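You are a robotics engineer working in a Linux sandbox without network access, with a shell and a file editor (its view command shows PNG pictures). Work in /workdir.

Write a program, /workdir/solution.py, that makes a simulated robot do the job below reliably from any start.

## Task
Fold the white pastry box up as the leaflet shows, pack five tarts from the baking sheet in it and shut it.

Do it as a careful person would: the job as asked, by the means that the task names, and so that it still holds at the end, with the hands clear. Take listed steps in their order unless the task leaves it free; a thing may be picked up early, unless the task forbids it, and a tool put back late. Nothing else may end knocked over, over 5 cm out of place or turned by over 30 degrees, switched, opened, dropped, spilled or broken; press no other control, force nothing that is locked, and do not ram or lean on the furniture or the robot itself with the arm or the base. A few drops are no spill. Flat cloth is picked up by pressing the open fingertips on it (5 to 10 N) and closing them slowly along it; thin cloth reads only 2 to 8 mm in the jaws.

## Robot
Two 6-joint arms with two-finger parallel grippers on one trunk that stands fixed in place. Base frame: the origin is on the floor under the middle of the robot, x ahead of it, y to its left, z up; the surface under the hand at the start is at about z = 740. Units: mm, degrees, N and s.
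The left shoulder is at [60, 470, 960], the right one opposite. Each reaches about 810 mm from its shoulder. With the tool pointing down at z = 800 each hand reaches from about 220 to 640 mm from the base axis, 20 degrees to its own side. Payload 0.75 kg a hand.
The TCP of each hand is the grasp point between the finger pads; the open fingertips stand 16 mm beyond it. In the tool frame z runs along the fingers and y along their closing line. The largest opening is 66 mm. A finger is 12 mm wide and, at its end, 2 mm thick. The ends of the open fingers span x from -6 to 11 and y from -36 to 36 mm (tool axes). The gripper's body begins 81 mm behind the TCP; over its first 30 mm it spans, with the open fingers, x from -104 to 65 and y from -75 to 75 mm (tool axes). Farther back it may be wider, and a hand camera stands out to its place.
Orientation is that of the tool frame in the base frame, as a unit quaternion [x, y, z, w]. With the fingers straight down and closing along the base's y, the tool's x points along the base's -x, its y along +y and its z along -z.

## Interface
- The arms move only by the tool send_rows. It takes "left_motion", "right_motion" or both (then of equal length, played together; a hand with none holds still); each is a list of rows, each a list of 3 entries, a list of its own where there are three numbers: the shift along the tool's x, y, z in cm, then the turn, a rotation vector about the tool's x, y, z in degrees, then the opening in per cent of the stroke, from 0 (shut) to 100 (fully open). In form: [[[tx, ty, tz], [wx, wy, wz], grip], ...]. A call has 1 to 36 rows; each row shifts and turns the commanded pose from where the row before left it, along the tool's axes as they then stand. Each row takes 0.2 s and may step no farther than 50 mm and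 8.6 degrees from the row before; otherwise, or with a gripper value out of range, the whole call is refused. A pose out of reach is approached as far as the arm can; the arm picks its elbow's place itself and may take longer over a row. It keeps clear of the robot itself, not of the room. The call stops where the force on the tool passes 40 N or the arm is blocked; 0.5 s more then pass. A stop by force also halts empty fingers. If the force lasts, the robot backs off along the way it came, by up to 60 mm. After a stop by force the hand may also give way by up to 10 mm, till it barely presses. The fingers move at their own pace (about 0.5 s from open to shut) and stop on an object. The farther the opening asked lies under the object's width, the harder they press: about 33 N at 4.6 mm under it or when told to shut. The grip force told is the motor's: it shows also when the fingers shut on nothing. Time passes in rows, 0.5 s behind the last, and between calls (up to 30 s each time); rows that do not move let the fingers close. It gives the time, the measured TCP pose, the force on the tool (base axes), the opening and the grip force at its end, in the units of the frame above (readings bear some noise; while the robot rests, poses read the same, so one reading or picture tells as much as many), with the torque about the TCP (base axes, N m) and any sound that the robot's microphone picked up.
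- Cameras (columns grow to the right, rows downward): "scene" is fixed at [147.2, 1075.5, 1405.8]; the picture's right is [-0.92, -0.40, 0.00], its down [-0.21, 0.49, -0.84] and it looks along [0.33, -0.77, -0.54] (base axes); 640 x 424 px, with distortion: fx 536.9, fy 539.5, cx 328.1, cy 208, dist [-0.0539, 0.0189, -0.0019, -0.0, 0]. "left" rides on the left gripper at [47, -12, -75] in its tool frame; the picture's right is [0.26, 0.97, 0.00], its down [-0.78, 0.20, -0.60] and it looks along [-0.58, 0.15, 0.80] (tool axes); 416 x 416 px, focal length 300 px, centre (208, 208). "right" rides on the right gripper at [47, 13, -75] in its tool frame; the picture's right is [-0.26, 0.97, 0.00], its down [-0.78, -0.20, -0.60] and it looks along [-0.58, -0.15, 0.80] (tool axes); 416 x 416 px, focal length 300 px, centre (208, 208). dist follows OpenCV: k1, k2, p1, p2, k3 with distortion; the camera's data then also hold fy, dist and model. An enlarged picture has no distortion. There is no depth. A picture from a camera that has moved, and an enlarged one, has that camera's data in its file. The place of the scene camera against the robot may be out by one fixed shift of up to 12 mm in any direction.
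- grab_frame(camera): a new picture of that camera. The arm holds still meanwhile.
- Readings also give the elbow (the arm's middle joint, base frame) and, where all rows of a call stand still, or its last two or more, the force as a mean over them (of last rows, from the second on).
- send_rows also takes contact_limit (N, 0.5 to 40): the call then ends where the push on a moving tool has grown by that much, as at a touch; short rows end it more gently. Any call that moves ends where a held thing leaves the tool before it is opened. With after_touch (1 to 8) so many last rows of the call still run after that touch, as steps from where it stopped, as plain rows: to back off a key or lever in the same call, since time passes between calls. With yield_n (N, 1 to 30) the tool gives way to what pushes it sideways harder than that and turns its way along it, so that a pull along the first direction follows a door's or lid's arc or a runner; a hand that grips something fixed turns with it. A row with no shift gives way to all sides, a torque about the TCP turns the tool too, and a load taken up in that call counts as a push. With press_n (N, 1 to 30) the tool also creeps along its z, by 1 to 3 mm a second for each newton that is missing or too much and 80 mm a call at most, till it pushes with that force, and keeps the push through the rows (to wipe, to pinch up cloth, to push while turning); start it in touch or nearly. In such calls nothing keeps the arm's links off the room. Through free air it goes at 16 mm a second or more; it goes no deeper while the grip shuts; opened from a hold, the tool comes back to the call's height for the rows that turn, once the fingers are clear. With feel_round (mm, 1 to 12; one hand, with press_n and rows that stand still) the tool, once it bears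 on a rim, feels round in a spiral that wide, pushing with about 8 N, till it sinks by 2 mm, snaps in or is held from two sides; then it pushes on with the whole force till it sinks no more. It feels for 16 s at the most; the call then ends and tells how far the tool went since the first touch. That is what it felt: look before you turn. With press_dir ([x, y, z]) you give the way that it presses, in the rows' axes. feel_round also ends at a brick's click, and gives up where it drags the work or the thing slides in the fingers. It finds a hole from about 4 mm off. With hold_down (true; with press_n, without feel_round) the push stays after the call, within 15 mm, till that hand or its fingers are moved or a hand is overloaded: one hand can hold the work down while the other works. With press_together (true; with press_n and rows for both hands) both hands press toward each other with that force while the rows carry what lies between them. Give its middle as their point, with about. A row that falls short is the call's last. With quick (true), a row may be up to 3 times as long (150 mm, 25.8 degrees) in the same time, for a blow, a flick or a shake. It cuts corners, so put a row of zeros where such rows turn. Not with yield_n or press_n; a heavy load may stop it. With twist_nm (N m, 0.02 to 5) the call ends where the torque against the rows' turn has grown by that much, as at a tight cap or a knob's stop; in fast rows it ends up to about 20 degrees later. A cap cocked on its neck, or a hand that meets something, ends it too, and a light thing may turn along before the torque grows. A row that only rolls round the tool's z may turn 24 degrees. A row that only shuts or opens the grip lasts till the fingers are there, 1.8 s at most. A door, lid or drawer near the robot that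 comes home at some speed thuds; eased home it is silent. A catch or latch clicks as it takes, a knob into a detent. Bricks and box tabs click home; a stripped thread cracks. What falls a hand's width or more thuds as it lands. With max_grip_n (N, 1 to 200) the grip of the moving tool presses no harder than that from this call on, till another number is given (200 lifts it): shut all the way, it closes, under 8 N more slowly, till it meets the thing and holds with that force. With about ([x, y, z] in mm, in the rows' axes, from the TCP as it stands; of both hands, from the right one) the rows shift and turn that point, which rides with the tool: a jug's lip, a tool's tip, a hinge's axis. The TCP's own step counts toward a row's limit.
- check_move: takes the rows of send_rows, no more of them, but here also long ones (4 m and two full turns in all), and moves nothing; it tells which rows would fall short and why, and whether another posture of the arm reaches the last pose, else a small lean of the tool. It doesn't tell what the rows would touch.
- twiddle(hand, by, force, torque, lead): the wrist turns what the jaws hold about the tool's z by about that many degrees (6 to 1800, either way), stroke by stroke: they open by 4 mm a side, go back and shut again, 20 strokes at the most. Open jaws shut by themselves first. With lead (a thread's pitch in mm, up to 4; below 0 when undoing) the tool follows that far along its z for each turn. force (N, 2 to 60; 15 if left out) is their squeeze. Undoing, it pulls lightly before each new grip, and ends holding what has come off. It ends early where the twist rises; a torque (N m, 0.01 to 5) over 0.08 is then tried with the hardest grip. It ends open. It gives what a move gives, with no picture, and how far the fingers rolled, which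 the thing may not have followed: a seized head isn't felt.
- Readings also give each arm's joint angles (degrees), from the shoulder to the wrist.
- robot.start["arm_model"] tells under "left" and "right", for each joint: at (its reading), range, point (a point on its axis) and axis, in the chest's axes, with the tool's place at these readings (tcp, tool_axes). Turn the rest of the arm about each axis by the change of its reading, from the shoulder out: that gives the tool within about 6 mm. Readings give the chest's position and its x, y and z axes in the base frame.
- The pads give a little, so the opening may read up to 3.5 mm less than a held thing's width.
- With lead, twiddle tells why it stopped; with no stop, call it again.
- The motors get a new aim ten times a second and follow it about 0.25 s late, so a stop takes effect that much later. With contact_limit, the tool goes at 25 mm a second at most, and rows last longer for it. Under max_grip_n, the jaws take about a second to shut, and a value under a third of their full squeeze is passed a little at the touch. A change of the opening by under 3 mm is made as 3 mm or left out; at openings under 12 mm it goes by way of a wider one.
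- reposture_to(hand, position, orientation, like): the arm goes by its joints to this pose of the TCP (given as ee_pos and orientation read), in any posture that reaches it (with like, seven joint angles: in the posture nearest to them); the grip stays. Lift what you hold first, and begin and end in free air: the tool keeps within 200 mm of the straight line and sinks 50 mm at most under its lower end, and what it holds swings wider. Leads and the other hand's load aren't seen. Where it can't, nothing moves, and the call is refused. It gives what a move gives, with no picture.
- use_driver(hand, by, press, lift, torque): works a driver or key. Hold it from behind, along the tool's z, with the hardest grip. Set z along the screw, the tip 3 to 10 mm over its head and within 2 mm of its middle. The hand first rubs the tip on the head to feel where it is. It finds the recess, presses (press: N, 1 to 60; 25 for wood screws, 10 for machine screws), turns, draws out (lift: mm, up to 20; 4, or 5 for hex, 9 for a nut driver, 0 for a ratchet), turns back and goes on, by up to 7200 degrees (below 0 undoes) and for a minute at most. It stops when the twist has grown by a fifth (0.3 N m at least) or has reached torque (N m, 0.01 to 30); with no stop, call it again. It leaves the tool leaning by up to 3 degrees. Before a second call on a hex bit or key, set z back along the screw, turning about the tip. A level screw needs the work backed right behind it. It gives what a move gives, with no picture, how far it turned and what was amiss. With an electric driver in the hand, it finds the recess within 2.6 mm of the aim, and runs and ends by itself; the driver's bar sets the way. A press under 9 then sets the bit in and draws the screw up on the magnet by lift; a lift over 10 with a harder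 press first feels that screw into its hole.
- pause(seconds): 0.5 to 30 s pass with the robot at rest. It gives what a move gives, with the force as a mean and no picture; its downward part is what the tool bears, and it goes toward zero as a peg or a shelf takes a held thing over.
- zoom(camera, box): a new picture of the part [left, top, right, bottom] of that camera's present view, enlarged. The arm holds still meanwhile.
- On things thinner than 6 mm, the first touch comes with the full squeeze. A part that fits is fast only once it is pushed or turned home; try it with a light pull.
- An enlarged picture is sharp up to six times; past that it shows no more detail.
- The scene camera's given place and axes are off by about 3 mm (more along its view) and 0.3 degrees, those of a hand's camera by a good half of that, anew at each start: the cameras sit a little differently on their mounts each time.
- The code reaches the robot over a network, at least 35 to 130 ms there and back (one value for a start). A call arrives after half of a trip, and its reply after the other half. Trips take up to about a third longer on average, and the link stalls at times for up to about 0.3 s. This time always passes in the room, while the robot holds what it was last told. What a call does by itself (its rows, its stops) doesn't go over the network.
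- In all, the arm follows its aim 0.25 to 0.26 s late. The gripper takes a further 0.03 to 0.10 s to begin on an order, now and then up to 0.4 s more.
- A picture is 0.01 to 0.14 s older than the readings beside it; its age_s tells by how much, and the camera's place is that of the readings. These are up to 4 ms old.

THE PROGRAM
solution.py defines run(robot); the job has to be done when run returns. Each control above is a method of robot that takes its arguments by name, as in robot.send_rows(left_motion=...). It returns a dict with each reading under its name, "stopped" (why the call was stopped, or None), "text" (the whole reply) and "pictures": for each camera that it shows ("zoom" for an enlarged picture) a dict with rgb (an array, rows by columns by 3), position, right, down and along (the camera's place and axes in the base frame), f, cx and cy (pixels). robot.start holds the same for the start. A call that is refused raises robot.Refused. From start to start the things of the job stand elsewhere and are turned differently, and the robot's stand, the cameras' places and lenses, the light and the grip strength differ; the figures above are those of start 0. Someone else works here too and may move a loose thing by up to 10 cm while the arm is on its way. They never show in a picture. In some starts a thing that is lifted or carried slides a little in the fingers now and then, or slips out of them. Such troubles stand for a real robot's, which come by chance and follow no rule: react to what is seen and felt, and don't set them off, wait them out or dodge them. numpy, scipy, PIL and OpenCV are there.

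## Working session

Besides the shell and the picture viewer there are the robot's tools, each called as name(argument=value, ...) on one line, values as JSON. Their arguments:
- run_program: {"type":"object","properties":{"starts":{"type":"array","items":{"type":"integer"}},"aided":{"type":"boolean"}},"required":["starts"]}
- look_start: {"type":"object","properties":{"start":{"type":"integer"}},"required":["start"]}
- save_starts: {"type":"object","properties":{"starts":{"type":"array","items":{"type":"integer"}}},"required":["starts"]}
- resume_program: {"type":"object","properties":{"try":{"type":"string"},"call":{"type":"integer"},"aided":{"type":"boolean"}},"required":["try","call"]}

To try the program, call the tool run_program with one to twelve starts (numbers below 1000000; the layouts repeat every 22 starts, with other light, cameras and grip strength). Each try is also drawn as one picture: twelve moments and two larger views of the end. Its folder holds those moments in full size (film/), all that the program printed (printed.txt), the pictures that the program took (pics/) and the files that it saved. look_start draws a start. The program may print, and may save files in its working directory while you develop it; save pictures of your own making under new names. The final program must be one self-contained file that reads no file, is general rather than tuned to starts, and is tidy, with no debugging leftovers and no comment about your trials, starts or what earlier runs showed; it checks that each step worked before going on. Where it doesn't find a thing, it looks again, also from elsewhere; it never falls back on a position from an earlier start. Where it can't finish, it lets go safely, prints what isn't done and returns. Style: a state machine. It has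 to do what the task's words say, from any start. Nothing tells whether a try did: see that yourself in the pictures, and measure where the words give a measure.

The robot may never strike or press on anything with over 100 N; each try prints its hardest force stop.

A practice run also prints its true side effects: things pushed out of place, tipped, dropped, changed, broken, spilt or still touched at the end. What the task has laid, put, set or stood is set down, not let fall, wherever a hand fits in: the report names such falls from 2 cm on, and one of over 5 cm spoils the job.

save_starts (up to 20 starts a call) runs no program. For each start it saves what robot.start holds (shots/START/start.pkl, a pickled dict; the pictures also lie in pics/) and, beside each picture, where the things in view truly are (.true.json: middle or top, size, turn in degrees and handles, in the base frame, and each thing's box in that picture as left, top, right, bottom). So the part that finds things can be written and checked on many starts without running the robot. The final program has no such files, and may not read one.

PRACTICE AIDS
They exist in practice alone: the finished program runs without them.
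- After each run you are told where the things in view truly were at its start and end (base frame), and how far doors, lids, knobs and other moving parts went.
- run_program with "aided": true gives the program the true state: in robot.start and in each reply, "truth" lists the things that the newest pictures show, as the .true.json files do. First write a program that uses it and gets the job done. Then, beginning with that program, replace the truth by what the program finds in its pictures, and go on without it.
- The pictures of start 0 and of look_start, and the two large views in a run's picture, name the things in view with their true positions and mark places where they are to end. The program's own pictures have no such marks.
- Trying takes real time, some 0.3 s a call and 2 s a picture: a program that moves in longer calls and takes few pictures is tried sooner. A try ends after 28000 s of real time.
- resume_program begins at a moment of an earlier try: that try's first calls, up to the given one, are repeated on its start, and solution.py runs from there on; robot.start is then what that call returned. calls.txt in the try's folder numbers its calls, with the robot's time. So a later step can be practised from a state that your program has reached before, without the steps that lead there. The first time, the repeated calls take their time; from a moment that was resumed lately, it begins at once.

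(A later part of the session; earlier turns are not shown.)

```bash
cd /workdir; cat src/d_hands.py
```

```text
# ---------------------------------------------------------------- what the hands can do

FINGER = (FULL_GAP + TIP_THICKNESS) / 2


def span(first, last, step):
    """Even steps of at most this size from the first value (left out) to the last."""
    return np.linspace(first, last, int(abs(last - first) / step) + 2)[1:]


def touch(frame, point, turn, push=(0, 0, 0), opening=None, offset=0.0):
    """A stop with the fingertips, or the one at this offset along the closing line, on a point of the frame."""
    tip = np.array([TIP_X, offset, TIP_Z])
    return Stop(frame @ pose(point - turn @ tip, turn), opening, frame[:3, :3] @ push, tip)


def reaching(hand, point, yaw=0, least=0):
    """The tool's turn that leans away from the shoulder just enough to reach a point near the table."""
    way = point[:2] - (60, 470 * SIGN[hand])
    return tool(yaw, max(least, np.degrees(np.arcsin(np.clip((np.linalg.norm(way) - 550) / 216, 0, 1)))), bearing(way))


def crease_frame(box, name, along=0.0):
    """A frame on a crease of the floor: x runs along the crease, y outward and z up."""
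    axis = AXES[INDEX[name]]
    return box @ from_axes(PIVOTS[INDEX[name]] + along * np.abs(axis), axis, np.cross((0, 0, 1), axis), (0, 0, 1))


def polar(angle, radial, tangential=0.0):
    """In a crease's frame: so far along a panel that stands at this angle, and so far toward its inner face."""
    return np.r_[0, radial * unit(angle) + tangential * unit(angle + 90)]


class Hands(Rig):
    """Moves of both hands at the box."""

    def __init__(self, robot):
        super().__init__(robot)
        self.holding = None

    @property
    def box(self):
        return self.belief.box_pose()

    def way_out(self, hand, mm=90):
        """Ease off, go back along the fingers to this height over the table, then away from the other hand."""
        place = self.bound_for(hand)
        clear = pose((0, 0, 6)) @ place
        way = -place[:3, 2] if place[2, 2] < -0.7 else np.array([0, 0, 1])
        up = pose(way * max(0, TABLE + mm - clear[2, 3]) / way[2]) @ clear
        return [place, clear, up, pose((0, SIGN[hand] * np.clip(130 - SIGN[hand] * up[1, 3], 0, 90), 0)) @ up]

    def rise(self):
        self.holding = None
        mm = 225 if self.belief.angle('back') > 25 else 125
        self.together({hand: self.way_out(hand, mm) for hand in HANDS})

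    def inspect(self, target=(0, 0, 0), distance=330):
        """Stand back and look with all cameras, widening the search till the box is made out."""
        self.rise()
        target = apply(self.box, target)
        self.travel({'left': self.viewpoint('left', tool(-24, 12, -24), target, distance),
                     'right': self.viewpoint('right', tool(100, 20, 90), target, distance)}, FULL_GAP, max_grip_n=200)
        shots = [self.view('left'), self.view('right'), self.close_up(target, 260)]
        for mm, degrees in ((6, 3), (15, 8), (45, 12)):
            self.belief.doubt_box(mm, degrees)
            if self.belief.survey(shots) > 1:
                return
        raise Trouble('the box is not in sight')

    def grasp(self, name, tip, way, flip=1, back=0.0, opening=None, **angles):
        """A stop with the fingers on both faces of a panel, pointing along it to a place given in the flat blank."""
        folded = np.array([angles.get(other, self.belief.angle(other)) for other in PANELS])
        z, y = np.r_[unit(way), 0], np.array([0, 0, flip])
        turn = np.array([np.cross(y, z), y, z]).T
        return touch(self.box @ panel_frames(folded)[INDEX[name]], np.r_[tip, 0] - back * z, turn, opening=opening)

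    def hold(self, hand, spot, press, lean=33, yaw=0, toward=None):
        """Pin the floor to the table with the shut fingers."""
        def at(w, push=0):
            return touch(pose(apply(self.box, (*spot, 0))), (0, 0, w), tool(yaw, lean, toward or -75 * SIGN[hand]), (0, 0, -push))
        self.travel({hand: at(110).place}, 0, max_grip_n=200)
        self.move(hand, at(12))
        self.settle(hand)
        self.move(hand, at(3), at(3, press), mm=5)
        self.holding = hand

    def work(self, hand, stops, mm=5, **options):
        """Move one hand through these stops while the holding hand leans against its push."""
        plans = {hand: self.plan(hand, stops, mm)}
        if self.holding:
            arm, place = self.arms[self.holding], self.bound_for(self.holding)
            plans[self.holding] = [(arm.goal, Stop(place, push=np.r_[-0.65 * wrench[:2], arm.wrench[2]]).wrench, 0)
                                   for _, wrench, _ in plans[hand]]
        self.play(plans, **options)

    def drag(self, spots, goal, press=9):
        """Press open fingertips on these spots of the card and slide the box to the goal pose."""
        box, ways = self.box, {}
        for hand, spot in spots.items():
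            way = apply(goal, (*spot, 0)) - apply(box, (*spot, 0))
            push = 0.3 * press * way / (np.linalg.norm(way) + 1) - (0, 0, press)

            def at(frame, w, force=(0, 0, 0)):
                point = apply(frame, (*spot, w))
                return touch(np.eye(4), point, reaching(hand, point, least=18 * (len(spots) - 1)), force, 0)
            ways[hand] = [[at(box, 100), at(box, 14)], [at(box, 2.5), at(box, 2.5, (0, 0, -press))],
                          [at(frame, 2.5, push) for frame in [box] + between(box, goal, 10, 2)]
                          + [at(goal, 2.5, (0, 0, -press)), at(goal, 14)]]
        self.travel({hand: way[0][0].place for hand, way in ways.items()}, 0, max_grip_n=200)
        for part, mm in enumerate((35, 5, 15)):
            self.together({hand: way[part] for hand, way in ways.items()}, mm, max_grip_n=200)
        self.belief.expect_box(*goal[:2, 3], bearing(goal[:2, 0]), 8, 3 if len(spots) > 1 else 12)

    def aside(self, hand):
        self.travel({hand: pose((300, 270 * SIGN[hand], 970), tool(-30 * SIGN[hand]))})

    def place_box(self, x, y):
        """Slide the box to a place with its lid pointing ahead: from afar with one hand, then with both."""
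        for _ in range(4):
            here, heading = self.box[:3, 3], bearing(self.box[:2, 0])
            if np.hypot(here[0] - x, here[1] - y) < 14 and abs(heading) < 5:
                return
            if np.hypot(here[0] - x, here[1] - y) > 70 or abs(heading) < 3:
                self.aside('right')
                self.drag({'left': (0, 0) if self.belief.angle('sideL') > 30 else (30, 0)}, pose((x, y, here[2]), rz(heading)))
            else:
                hand = 'left' if heading > 0 else 'right'
                self.drag({hand: (160, 60 * SIGN[hand]), OTHER[hand]: (-15, -35 * SIGN[hand])}, pose((x, y, here[2])))
            self.inspect()
        raise Trouble('the box does not stay where it is pushed')

    def poke(self, hand, frame, turn, finger, way):
        """Lift a panel by the friction of one open fingertip on its edge, along a way of places, forces, openings."""
        def at(point, force=(0, 0, 0), opening=FULL_GAP):
            return touch(frame, np.array(point, float), turn, force, opening, finger * opening / 2)
        length, push = way[0][0][1], way[0][1][1]
        if np.linalg.norm(self.bound_for(hand)[:3, 3] - at((0, length, 0)).place[:3, 3]) > 50:
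            self.travel({hand: at((0, length + 5, 100)).place}, FULL_GAP, max_grip_n=200)
        self.move(hand, at((0, length + 5, 10)))
        self.settle(hand)
        self.move(hand, at((0, length + 5, -1)), at((0, length + 5, -1), (0, 0, -4)), mm=4)
        self.work(hand, [at((0, length, -1), (0, push, w)) for w in np.r_[-4:1.6:0.5]]
                  + [at((0, length, w), (0, push, 1.5)) for w in range(3)])
        stops = [at(*step) for step in way[1:]]
        self.work(hand, stops, 9)
        self.probe('poked')

    def fold_over(self, hand, name, along, length, last, pin, lean=28, press=16, force=14):
        """Lift a flat panel by its edge, then get under it and push it over to the last angle."""
        sign, frame = SIGN[hand], crease_frame(self.box, name, along)
        radius = length - 11

        def at(point, force=(0, 0, 0)):
            return touch(frame, np.array(point, float), tool(90 - 90 * sign, 50, -90), force, FULL_GAP, sign * FINGER)
        self.aside(hand)
        self.hold(OTHER[hand], apply(inv(self.box) @ frame, (0, -pin, 0))[:2], press, lean)
        if self.belief.angle(name) < 15:
            self.poke(hand, frame, tool(90 - 90 * sign, 9, -90), sign,
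                      [(polar(a, length, -1), (0, np.interp(a, (25, 60), (-14, -9)), np.interp(a, (0, 25, 50), (1.5, 2, 0))))
                       for a in np.r_[0, 5:19:3, 22:58:5]] + [(polar(57, length + 6), (0, 0, 0)), (polar(47, length + 18), (0, 0, 0))])
        self.move(hand, at((0, length + 21, 50)), max_grip_n=200)
        self.work(hand, [at((0, length + 15, 5)), at((0, length - 5, 5))], 12)
        self.probe('under')
        self.work(hand, [at(polar(a, radius, -4), polar(a, 0, np.interp(a, (30, 60, 130, 156), (3, 6, 6, force))))
                         for a in span(23, last, 7)])
        self.wait(6 if last > 120 else 0.5)
        self.probe('over')
        back = 0.5 * last
        self.work(hand, [at(polar(a, radius, -4)) for a in span(last - 8, back, 10)]
                  + [at(polar(back, radius, -4) + (0, 28, w)) for w in (12, 47)], 10)
        self.belief.expect_angle(name, 0.45 * last, 24)

    def raise_side(self, hand):
        name = 'sideL' if hand == 'left' else 'sideR'
        self.fold_over(hand, name, -10, 45, 156, 131)
        for ear in ('earF', 'earB'):
            self.belief.expect_angle(ear + name[-1], -22, 17)

    def turn_ears(self, ears):
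        """Pinch two ears at opposite corners; each hand turns its ear in while the other steadies the box."""
        def at(hand, angle, back=0, opening=None):
            tip = (106 if 'B' in ears[hand] else -106, 126.5 * SIGN[hand])
            return self.grasp(ears[hand], tip, (12 * np.sign(tip[0]) - 90) * SIGN[hand], -np.sign(tip[0] * tip[1]), back, opening, **{ears[hand]: angle})
        angles = {hand: self.belief.angle(ears[hand]) for hand in HANDS}
        self.travel({hand: at(hand, angles[hand], 95).place for hand in HANDS}, 28)
        self.together({hand: [at(hand, angles[hand], 24)] for hand in HANDS})
        self.settle(*HANDS, mm=2.5)
        self.together({hand: [at(hand, angles[hand])] for hand in HANDS}, 10)
        self.grip(HANDS, 0)
        self.probe('pinched')
        for hand, back in zip(HANDS, (72, 94)):
            self.move(hand, *[at(hand, a) for a in span(angles[hand], 158, 7.8)], degrees=8)
            self.wait(5)
            self.probe(ears[hand])
            self.move(hand, *[at(hand, a) for a in span(158, back, 7.8)], degrees=8)
            self.belief.expect_angle(ears[hand], 70, 24)
        self.move('left', *[at('left', a) for a in span(72, 94, 7.8)], degrees=8)
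        self.grip(HANDS, 24)
        self.together({hand: [at(hand, 94, 70)] for hand in HANDS}, 20)

    def raise_front(self):
        def edge(a, below=0):
            bend = np.interp(a, (0, 12, 25, 45), (0, 9, 12, 6))
            return polar(a, 45) + polar(a + bend, 7) + polar(a + 1.9 * bend, 42.8, -1) - (0, 0, below)
        self.aside('left')
        self.hold('right', (14, -18), 12, 28, -90, 100)
        frame, turn = crease_frame(self.box, 'front', 15), tool(180, 9, -90)
        self.poke('left', frame, turn, -1, [(edge(a), (0, -9.5, 0)) for a in np.r_[0:23:1.5]]
                  + [(edge(a), (0, -a / 2.5, 0)) for a in (18, 14, 10)] + [((0, 100, 14), (0, 0, 0))])
        self.poke('left', frame, turn, -1,
                  [(edge(a, np.interp(a, (0, 3, 50, 85), (0, 5, 8, 16))),
                    (0, -np.interp(a, (25, 50), (6.5, 4)), np.interp(a, (25, 40), (1.5, 0))),
                    np.interp(a, (30, 70), (FULL_GAP, 24))) for a in np.r_[0, 4:28:2.5, 29:90:4]])
        self.wait(3)
        self.probe('up')
        self.work('left', [touch(frame, point, turn, (0, 0, 0), 24, -12) for point in (edge(70, 14), edge(50, 10), edge(45, 0) + (0, 10, 10))], 12)
        self.belief.expect_angle('front', 35, 20)

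    def roll_front(self):
        """Push the inner wall over with one fingertip, then squeeze it home against the other."""
        frame, slant = crease_frame(self.box, 'front', 26), ry(10) @ tool(180)

        def at(front, top, inner, way=0, push=0, off=0):
            point = polar(front, 45) + polar(front + top, 7) + polar(front + top + inner, 32, -1.5 - off)
            lean = np.interp(front + top + inner, (50, 90, 135, 160, 180), (12, 30, 20, 10, 0))
            opening = 46 if front + top + inner < 205 else min(46, 10 - point[1])
            return touch(frame, point, rx(-lean) @ slant, polar(way, push), opening, opening / 2 + 1.2)
        start, self.heard = self.belief.angle('front'), ''
        self.aside('left')
        self.hold('right', (35, -10), 14, 26, -120, 105)
        first = at(start, 0, 0, off=20)
        for name in ('front', 'top', 'inner'):
            self.belief.expect_angle(name, 70, 20)
        self.travel({'left': pose((0, 0, 60)) @ first.place}, 46)
        self.move('left', first)
        self.work('left', [at(a, 0, 0, a + 90, 3.5, off=3) for a in span(start, 88, 5)], 12)
        self.work('left', [at(90, *step) for step in ((6, 5, 200, 3.5), (11, 9, 220, 6), (20, 13, 232, 8), (32, 13, 243, 8), (50, 13, 256, 6))], 3)
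        self.holding, push = None, 5
        self.move('right', *self.way_out('right'))
        for top, inner in ((70, 13), (90, 13), (98, 24), (98, 36), (98, 47)):
            push = np.clip(push + 0.6 * (apply(self.at('left'), TIP) - apply(self.bound_for('left'), TIP))[2], 0, 18)
            self.move('left', at(90, top, inner, 270, push), mm=3)
        self.grip(['left'], 0, 4)
        for _ in range(3):
            self.grip(['left'], 26, max_grip_n=200)
            self.move('left', touch(frame, np.array([0, -7, 8]), tool(180)), mm=3)
            self.settle('left', mm=1)
            self.grip(['left'], 0, 6)
            self.grip(['left'], 0, 3, max_grip_n=12)
            self.move('left', touch(frame, np.array([0, -7, 5]), tool(180), (0, 0, -24)))
            self.wait(1)
            self.move('left', touch(frame, np.array([0, -7, 8]), tool(180)))
            if 'click' in self.heard:
                break
        self.grip(['left'], 26, max_grip_n=200)
        self.move('left', touch(frame, np.array([0, -3.5, 70]), tool(180)), mm=15)
        if 'click' in self.heard:
            for name, angle in (('front', 90), ('top', 84), ('inner', 96)):
                self.belief.expect_angle(name, angle, 2)

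    def seat_front(self):
        def at(w, push=0):
            return touch(self.box, np.array([-69, 0, w]), tool(30), (0, 0, -push), 0)
        self.aside('left')
        self.travel({'right': at(110).place}, 0)
        self.move('right', at(56))
        self.settle('right')
        self.move('right', at(46), at(46, 20), mm=5)
        self.wait(3)
        self.probe('seated')
        self.move('right', at(46), at(110))

    def carry(self, x, y, heading):
        """Take the tray by its right wall and slide it to this place."""
        box, goal = self.box, pose((x, y, TABLE + HALF_CARD), rz(heading))

        def at(frame, w, opening=None):
            return touch(frame, np.array([0, -99, w]), tool(0), opening=opening)
        self.aside('left')
        self.travel({'right': at(box, 110).place}, 30, max_grip_n=200)
        self.move('right', at(box, 55))
        self.settle('right')
        self.move('right', at(box, 27), mm=10)
        self.grip(['right'], 0, 2)
        self.move('right', *[at(frame, 27) for frame in between(box, goal, 14, 4)])
        self.settle('right')
        self.grip(['right'], 30)
        self.move('right', at(goal, 110))
        self.belief.expect_box(x, y, heading, 5, 3)

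    def pinch_front(self):
        def at(w):
            return touch(self.box, np.array([-70.5, 35, w]), tool(-90))
        self.travel({'right': at(110).place}, 34, max_grip_n=200)
        self.move('right', at(56))
        self.settle('right')
        self.move('right', at(18), mm=10)
        self.grip(['right'], 0, 2)
        return at(18).place

    def raise_lid(self, reach, last):
        """Tip the tray to get a finger under the lid's end, then swing lid and back wall up about the floor's crease."""
        frame = crease_frame(self.box, 'back', -30)

        def at(point, force=(0, 0, 0)):
            return touch(frame, np.array(point, float), tool(0, 50, -90), force, FULL_GAP, FINGER)
        self.travel({'left': at((0, reach + 70, 90)).place}, FULL_GAP, max_grip_n=200)
        self.move('left', at((0, reach + 50, 9)))
        grasp = self.pinch_front()
        edge = self.box @ pose((-75.5, 0, -1.5))
        self.move('right', edge @ pose(turn=ry(-7)) @ inv(edge) @ grasp, degrees=2)
        self.probe('tipped')
        self.move('left', at((0, reach - 18, 9)), mm=15)
        self.move('right', Stop(grasp, push=(0, 0, -7)), degrees=2)
        self.holding = 'right'
        self.probe('scooped')
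        for part in np.array_split(span(3, last, 4), 3):
            self.work('left', [at(polar(a, reach - 18, -2), polar(a, 0, 1.5)) for a in part], 20)
            self.probe(f'{part[-1]:.0f}')
        self.wait(5)
        self.work('left', [at(polar(a, reach - 18, -2)) for a in span(last, 40, 6)] + [at(polar(40, reach + 40))], 25)
        self.holding = None
        self.move('right', grasp)
        self.grip(['right'], 34)
        self.belief.expect_angle('back', 50, 10)
        self.belief.expect_angle('lid', 15, 12)

    def shut_lid(self):
        """Bring the lid down with one finger; with the other behind the back wall, have the flap pushed in."""
        box = self.box

        def lid(back, bend, lean, push=(0, 0, 0), off=0):
            point = polar(back, 45.5) + polar(back + bend, 53, -1.5 - off)
            return touch(crease_frame(box, 'back', -10), point, tool(0, lean, -90), push, FULL_GAP, -FINGER)

        def front(u, w, lean, push=0):
            return touch(box, np.array([u, -10, w]), tool(-90, lean, 0), (push, 0, 0), 0)
        back, bend = self.belief.angle('back'), self.belief.angle('lid')
        first = lid(back, bend, 60, off=25)
        self.travel({'left': pose((0, 50, 110)) @ first.place, 'right': front(-95, 110, 45).place}, max_grip_n=200)
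        self.together({'left': [first], 'right': [front(-88, 30, 45)]})
        self.settle(*HANDS)
        self.move('right', front(-78, 30, 45), mm=4)
        way = [(a, np.interp(a, (back, 90), (bend, 32)), 60, 3 * (a - back) / (90 - back)) for a in span(back, 90, 5)]
        way += [(90, b, np.interp(b, (32, 66), (58, 37)), 6) for b in span(32, 66, 4)]
        self.holding = 'right'
        for part in np.array_split(way, 4):
            self.work('left', [lid(a, b, lean, polar(a + b + 100, push)) for a, b, lean, push in part], 8)
            self.probe(f'{part[-1]}')
        self.holding = None
        self.together({'left': [lid(90, 66, 37, (0, 0, -4))], 'right': [front(-110, 34, 45), front(-115, 52, 22)]}, 10)
        self.settle('right')
        self.probe('ready')
        for u, push in ((-95, 0), (-80, 2), (-70, 5), (-62, 7), (-56, 8)):
            self.together({'left': [lid(90, 66, 37, (0, -push, -4))], 'right': [front(u, 51, 22, push)]}, 4)
            self.probe(f'{u}')
        for b, u in ((72, -60), (78, -64), (85, -66)):
            self.together({'left': [lid(90, b, np.interp(b, (66, 90), (37, 20)), (0, -7, -6))], 'right': [front(u, 51, 22, 7)]}, 3)
            self.probe(f'{b}')
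        self.together({'left': [lid(90, 86, 22, (0, 0, -6))], 'right': [front(-68, 52, 22), front(-100, 70, 22)]}, 8)
        self.probe('clear')
        self.move('left', lid(90, 90, 20, (0, 0, -16)), mm=3)
        self.wait(6)
        self.probe('home')
        self.move('left', lid(90, 90, 20), lid(90, 90, 20, off=8), pose((0, 25, 50)) @ lid(90, 90, 20).place, mm=8)
        self.probe('free')
        for name in ('back', 'lid', 'flap'):
            self.belief.expect_angle(name, 85, 6)
```

```bash
cd /workdir; cat src/b_vision.py
```

```text
# ---------------------------------------------------------------- pictures

def sample(image, pixels):
    pixels = pixels.astype(np.float32)
    return cv2.remap(image, pixels[..., 0], pixels[..., 1], cv2.INTER_LINEAR, borderMode=cv2.BORDER_REPLICATE)


class View:
    """A picture, with the measures that tell how well a model's edges lie on it."""

    def __init__(self, camera, picture):
        self.camera, self.rgb = camera, picture['rgb']
        self.told = from_axes(picture['position'], picture['right'], picture['down'], picture['along'])
        self.focal = np.array([picture['f'], picture.get('fy', picture['f'])])
        self.centre = np.array([picture['cx'], picture['cy']]) - 0.5
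        self.size = np.array(self.rgb.shape[1::-1])
        if 'dist' in picture:
            K = np.array([[self.focal[0], 0, self.centre[0]], [0, self.focal[1], self.centre[1]], [0, 0, 1]])
            self.rgb = cv2.undistort(self.rgb, K, np.array(picture['dist'], float))
        self.light = cv2.GaussianBlur(self.rgb[..., 0].astype(np.float32) + 12, (0, 0), 0.7)
        self.slopes = {}
        soft = cv2.GaussianBlur(self.rgb.astype(np.float32), (0, 0), 1.2) + 8
        self.green = np.float32(np.log(soft[..., 1] ** 2 / (soft[..., 0] * soft[..., 2])) > 0.33)
        dark = np.uint8((soft.max(2) < 0.36 * np.percentile(soft[..., 0], 97)) & (self.green == 0))
        self.dark = np.float32(cv2.dilate(cv2.erode(dark, np.ones((7, 7))), np.ones((13, 13))))

    def slope(self, blur):
        """The direction in which the picture turns lighter, at this blur; short where it hardly does."""
        if blur not in self.slopes:
            smooth = cv2.GaussianBlur(np.log(self.light), (0, 0), blur)
            slope = np.dstack([cv2.Sobel(smooth, cv2.CV_32F, 1, 0), cv2.Sobel(smooth, cv2.CV_32F, 0, 1)]) / 8
            slope /= np.maximum(np.linalg.norm(slope, axis=2, keepdims=True), 0.06 / blur)
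            slope[[0, -1]] = slope[:, [0, -1]] = 0
            self.slopes[blur] = slope
        return self.slopes[blur]

    def pixels(self, points):
        return points[..., :2] / np.maximum(points[..., 2:], 1) * self.focal + self.centre

    def inside(self, points, margin=3):
        pixels = self.pixels(points)
        return (points[..., 2] > 25) & (pixels > margin).all(-1) & (pixels < self.size - 1 - margin).all(-1)

    def normals(self, points, tangent, outward):
        pixels = self.pixels(points)
        along, out = self.pixels(points + tangent) - pixels, self.pixels(points + outward) - pixels
        normal = along[..., ::-1] * (1, -1) / (np.linalg.norm(along, axis=-1, keepdims=True) + 1e-9)
        return normal * np.sign((normal * out).sum(-1, keepdims=True))

    def edges(self, box, angles, skip=()):
        """The model's edge samples in the picture, for the box's pose in the camera's frame.

        Panels that hang on the creases in skip are left out, and so is what the dark hands hide.
        """
        panel, points, tangent, outward, cut = visible_edges(angles, inv(box)[:3, 3])
        points, tangent, outward = apply(box, points), tangent @ box[:3, :3].T, outward @ box[:3, :3].T
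        keep = self.inside(points) & ~CARRIED[panel][:, list(skip)].any(1)
        keep[keep] = sample(self.dark, self.pixels(points[None, keep]))[0] < 0.5 if keep.any() else False
        return panel[keep], points[keep], tangent[keep], outward[keep], cut[keep]

    def support(self, points, tangent, outward, blur=2):
        """From 0 to 1 for each sample: how plainly the picture turns darker outward there."""
        fall = -(sample(self.slope(blur), self.pixels(points)) * self.normals(points, tangent, outward)).sum(-1)
        return np.clip(fall, 0, 1) ** 4

    def evidence(self, box, angles, crease, skip):
        """How much the picture speaks for the panels on this crease: edges for them, bare table against."""
        panel, points, tangent, outward, cut = self.edges(box, angles, skip)
        own = cut & CARRIED[panel, crease]
        if not own.any():
            return 0.0
        bare = sample(self.green, self.pixels((points - 5 * outward)[None, own]))
        return (self.support(points[None, own], tangent[None, own], outward[None, own]) - 0.2 - bare).sum()

    def best_move(self, box, angles, moves, skip, blur=2):
        """The one of these moves (in the camera's frame) that lays the cut edges best on the picture."""
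        _, points, tangent, outward, cut = self.edges(box, angles, skip)
        pick = np.nonzero(cut)[0][::max(1, cut.sum() // 150)]
        if not len(pick):
            return np.eye(4)
        R = moves[:, :3, :3].transpose(0, 2, 1)
        score = self.support(points[pick] @ R + moves[:, None, :3, 3], tangent[pick] @ R, outward[pick] @ R, blur)
        return moves[score.sum(1).argmax()]

    def offsets(self, pixels, normal, cut, reach):
        """How far along each normal the picture's edge lies, and how much that counts."""
        steps = np.arange(-reach - 1, reach + 1.01, 0.5)
        line = pixels[:, None] + steps[:, None] * normal[:, None]
        profile = sum(sample(self.light, line + k * normal[:, None, ::-1] * (1, -1)) for k in (-1.5, 0, 1.5))
        fall = (profile[:, :-2] - profile[:, 2:]) / profile.max(1, keepdims=True)
        fall, steps = np.where(cut[:, None], fall, np.abs(fall)), steps[2:-2]
        before, here, after = fall[:, :-2], fall[:, 1:-1], fall[:, 2:]
        merit = ((here >= before) & (here > after)) * np.minimum(here, 0.12) * np.exp(-0.7 * (steps / reach) ** 2)
        best = np.arange(len(pixels)), merit.argmax(1)
        a, b, c = before[best], here[best], after[best]
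        offset = steps[best[1]] + np.clip(0.25 * (a - c) / np.minimum(a - 2 * b + c, -1e-6), -0.5, 0.5)
        return offset, np.clip((b - 0.015) / 0.06, 0, 1) * (merit[best] > 0) * np.where(cut, 1, 0.3)

    def fit(self, box, prior_box, prior_angles, prior_information, skip):
        """Pull the model's edges onto the picture's. Gives pose, angles, their information and the matches."""
        angles = prior_angles
        for reach in (9, 6, 6, 4, 3, 3, 2.5):
            panel, points, tangent, outward, cut = self.edges(box, angles, skip)
            if len(panel) < 10:
                return None
            normal = self.normals(points, tangent, outward)
            offset, weight = self.offsets(self.pixels(points), normal, cut, reach)
            pull = normal * self.focal / points[:, 2:]
            pull = np.c_[pull, -(pull * points[:, :2]).sum(1) / points[:, 2]]
            frames = box @ panel_frames(angles)
            axes = np.einsum('kij,kj->ki', frames[:, :3, :3], AXES)
            pivots = np.einsum('kij,kj->ki', frames[:, :3, :3], PIVOTS) + frames[:, :3, 3]
            swing = np.einsum('ni,nki->nk', pull, np.cross(axes, points[:, None] - pivots)) * CARRIED[panel]
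            J = np.c_[pull, np.cross(points, pull), np.radians(swing)]
            strayed = np.r_[to_twist(box @ inv(prior_box)), angles - prior_angles]
            step = np.zeros(J.shape[1])
            for k in (2, 4, 6, 8):
                trust = J.T * weight / (1 + ((offset - J @ step) / max(0.6, reach / k)) ** 2) ** 2
                step = np.linalg.solve(trust @ J + prior_information, trust @ offset - prior_information @ strayed)
            box, angles = from_twist(step) @ box, angles + step[6:]
        matched = (np.abs(offset - J @ step) < 1.2) & (weight > 0.2)
        return Fit(box, angles, trust @ J, panel, self.pixels(points), matched)

    def from_above(self, camera, height, low, high, cell):
        """The picture laid on a level plane (rows along y, columns along x), and where it has data."""
        x, y = np.meshgrid(np.arange(low[0], high[0], cell), np.arange(low[1], high[1], cell))
        points = apply(inv(camera), np.dstack([x, y, np.full(x.shape, height)]))
        return sample(self.rgb, self.pixels(points)).astype(np.float32), self.inside(points)


class Fit:
    def __init__(self, box, angles, information, panel, pixels, matched):
        self.box, self.angles, self.information = box, angles, information
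        self.panel, self.pixels, self.matched = panel, pixels, matched

    def count(self, name):
        return int(self.matched[self.panel == INDEX[name]].sum())


def find_blank(view, camera):
    """The flat blank's x, y and heading anywhere on the table, with the share of its outline that shows."""
    low, high, cell, radius = np.array([-150, -650]), np.array([1050, 950]), 4.0, 80
    top, seen = view.from_above(camera, TABLE + 2 * HALF_CARD, low, high, cell)
    top = cv2.GaussianBlur(top, (0, 0), 0.8) + 8
    greenness = np.log(top[..., 1] ** 2 / (top[..., 0] * top[..., 2]))
    green = (seen & (greenness > 0.3)).astype(np.float32)
    pale = (seen & (greenness < 0.3) & (top[..., 0] > 1.3 * np.median(top[..., 0][green > 0]))).astype(np.float32)
    shape = MASKS.max(0)
    best = (-np.inf,)
    for heading in range(-180, 180, 3):
        A = rz(heading)[:2, :2] / cell
        body = cv2.warpAffine(shape, np.c_[A, radius - A @ MASK_ORIGIN], (2 * radius + 1,) * 2)
        near = np.ones((7, 7), np.uint8)
        inner, outer = np.float32(body - cv2.erode(body, near)), np.float32(cv2.dilate(body, near) - body)
        score = cv2.filter2D(pale - green, -1, inner - outer + 0.15 * body, borderType=cv2.BORDER_CONSTANT)
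        score /= (inner + outer + 0.15 * body).sum()
        row, col = np.unravel_index(score.argmax(), score.shape)
        best = max(best, (float(score[row, col]), low[0] + col * cell, low[1] + row * cell, heading))
    return best[1:], best[0]


# ---------------------------------------------------------------- what is known

class Belief:
    """A Kalman filter over the errors of arms and cameras, the box's pose and its creases' angles."""
    OFFSETS = {'left': slice(0, 6), 'right': slice(15, 21)}
    BASE = {'left': slice(6, 9), 'right': slice(21, 24)}
    MOUNT = {'left': slice(9, 15), 'right': slice(24, 30), 'scene': slice(30, 36)}
    BOX, ANGLES = slice(36, 42), slice(42, 42 + len(PANELS))
    VIEW_NOISE = np.r_[[0.3] * 3, np.radians([0.07] * 3), [0.3] * len(PANELS)]

    def __init__(self, start):
        chest = np.array(start['chest position'])
        self.arms = {hand: Kinematics(start['arm_model'][hand], chest) for hand in HANDS}
        self.mounts = {hand: inv(self.arms[hand].tcp) @ View(hand, start['pictures'][hand]).told for hand in HANDS}
        arm = np.r_[np.radians([1, 1, 1, 2, 3, 3]), [4] * 3, [1.7] * 3, np.radians([0.2] * 3)]
        spread = np.r_[arm, arm, [8] * 3, np.radians([0.35] * 3), 1, 1, 0.05, 0.01, 0.01, 1, [0.01] * len(PANELS)]
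        self.x, self.P = np.zeros(len(spread)), np.diag(spread ** 2)
        self.x[self.BOX][2] = TABLE + HALF_CARD

    def tool_pose(self, hand, q, x=None):
        x = self.x if x is None else x
        return pose(x[self.BASE[hand]]) @ self.arms[hand].forward(q + x[self.OFFSETS[hand]])

    def joints_for(self, hand, goal, near):
        offsets = self.x[self.OFFSETS[hand]]
        q, miss = self.arms[hand].inverse(pose(-self.x[self.BASE[hand]]) @ goal, near + offsets)
        return q - offsets, miss

    def camera_pose(self, view, q, x=None):
        x = self.x if x is None else x
        mounted = view.told if q is None else self.tool_pose(view.camera, q, x) @ self.mounts[view.camera]
        return mounted @ from_twist(x[self.MOUNT[view.camera]])

    def box_pose(self, x=None):
        b = (self.x if x is None else x)[self.BOX]
        return pose(b[:3], rz(b[5]) @ ry(b[4]) @ rx(b[3]))

    @property
    def angles(self):
        return self.x[self.ANGLES]

    def angle(self, name):
        return self.angles[INDEX[name]]

    def _reset(self, i, value, spread):
        self.x[i], self.P[i], self.P[:, i] = value, 0, 0
        self.P[i, i] = spread ** 2

    def expect_box(self, x, y, heading, mm, degrees):
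        for k, value, spread in ((0, x, mm), (1, y, mm), (5, heading, degrees)):
            self._reset(self.BOX.start + k, value, spread)

    def doubt_box(self, mm, degrees):
        for k, spread in ((0, mm), (1, mm), (5, degrees)):
            self.P[self.BOX.start + k, self.BOX.start + k] += spread ** 2

    def expect_angle(self, name, value, spread):
        self._reset(self.ANGLES.start + INDEX[name], value, spread)

    def _seen_box(self, view, q, x):
        return inv(self.camera_pose(view, q, x)) @ self.box_pose(x)

    def _sensitivity(self, view, q, x):
        back = inv(self._seen_box(view, q, x))
        H = np.zeros((6 + len(PANELS), len(x)))
        H[6:, self.ANGLES] = np.eye(len(PANELS))
        for i, nudge in enumerate(np.eye(len(x))[:self.ANGLES.start] * 1e-5):
            H[:6, i] = to_twist(self._seen_box(view, q, x + nudge) @ back) / 1e-5
        return H

    def _search_turn(self, view, box, span, skip):
        steps = np.arange(-span, span + 0.01, 0.7)
        turns = rot(np.radians([(a, b, c) for a in steps for b in steps for c in steps[::3]]))
        wrist = np.array([0, 0, -60.0])
        moves = np.array([pose(wrist - R @ wrist, R) for R in turns])
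        return view.best_move(box, self.angles, moves, skip) @ box

    def _search_place(self, view, box, mm, degrees, skip):
        steps = np.linspace(-1, 1, 19)
        while True:
            cell = max(mm, 2 * degrees) / 9
            moves = np.array([pose(turn=rz(turn)) for turn in degrees * steps])[:, None].repeat(len(steps) ** 2, 1)
            moves[:, :, :2, 3] = mm * np.dstack(np.meshgrid(steps, steps)).reshape(-1, 2)
            blur = max(2, round(0.6 * cell * view.focal[0] / np.linalg.norm(box[:3, 3])))
            box = view.best_move(box, self.angles, box @ moves.reshape(-1, 4, 4) @ inv(box), skip, blur) @ box
            if cell < 3:
                return box
            mm, degrees = 2.5 * cell, 1.2 * cell

    def _doubtful(self):
        return np.nonzero(np.diag(self.P)[self.ANGLES] > 4 ** 2)[0]

    def _search_angle(self, shots, boxes, i):
        """The angle of one crease that all pictures together speak for most, with that evidence."""
        span = 2 * np.sqrt(np.diag(self.P)[self.ANGLES][i])
        values = self.angles[i] + np.linspace(-span, span, int(span / 1.2) + 1)
        skip = [j for j in self._doubtful() if j != i]
        scores = [sum(view.evidence(box, np.where(np.arange(len(PANELS)) == i, value, self.angles), i, skip)
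                      for (view, _), box in zip(shots, boxes)) for value in values]
        best = np.argmax(scores - 2 * ((values - self.angles[i]) / span) ** 2)
        return values[best], scores[best]

    def measure(self, view, q):
        """Fit the box to a picture, leaving out the panels that are in doubt. Gives None if it does not fit."""
        box = prior = self._seen_box(view, q, self.x)
        H = self._sensitivity(view, q, self.x)
        S = H @ self.P @ H.T + np.diag(self.VIEW_NOISE ** 2)
        spread, skip = np.sqrt(np.diag(self.P))[self.BOX], self._doubtful()
        tilt = np.degrees(np.sqrt(np.diag(H[3:6, :36] @ self.P[:36, :36] @ H[3:6, :36].T))).max()
        if tilt > 1.2:
            box = self._search_turn(view, box, 8.4, skip)
        elif spread[:2].max() > 3.5:
            box = self._search_place(view, box, 2 * spread[:2].max(), 2 * spread[5], skip)
        fit = view.fit(box, prior, self.angles.copy(), np.linalg.inv(S), skip)
        return fit if fit and fit.matched.sum() >= max(25, 0.5 * len(fit.matched)) else None

    def survey(self, shots):
        """Learn from pictures of one moment: first the box's place, then the creases in doubt.

        Gives the number of pictures that fit. A crease that none of them shows stays in doubt.
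        """
        def learn():
            fitting = 0
            for view, q in shots:
                fit = self.measure(view, q)
                if fit:
                    self.absorb(view, q, fit)
                    fitting += 1
            return fitting
        fitting, doubtful = learn(), self._doubtful()
        if fitting and len(doubtful):
            boxes = [self._seen_box(view, q, self.x) for view, q in shots]
            for i in doubtful:
                value, evidence = self._search_angle(shots, boxes, i)
                if evidence > 4:
                    self._reset(self.ANGLES.start + i, value, 3)
            learn()
        return fitting

    def sure(self, name):
        return INDEX[name] not in self._doubtful()

    def absorb(self, view, q, fit):
        """Take a fit into the filter."""
        x = self.x
        for _ in range(2):
            H = self._sensitivity(view, q, x)
            S = H @ self.P @ H.T + np.diag(self.VIEW_NOISE ** 2)
            gain = self.P @ H.T @ np.linalg.inv(S)
            surprise = np.r_[to_twist(fit.box @ inv(self._seen_box(view, q, x))), fit.angles - x[self.ANGLES]]
            x = self.x + gain @ (surprise + H @ (x - self.x))
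        P = self.P - gain @ (S - np.linalg.inv(np.linalg.inv(S) + fit.information)) @ gain.T
        self.x, self.P = x, (P + P.T) / 2
```

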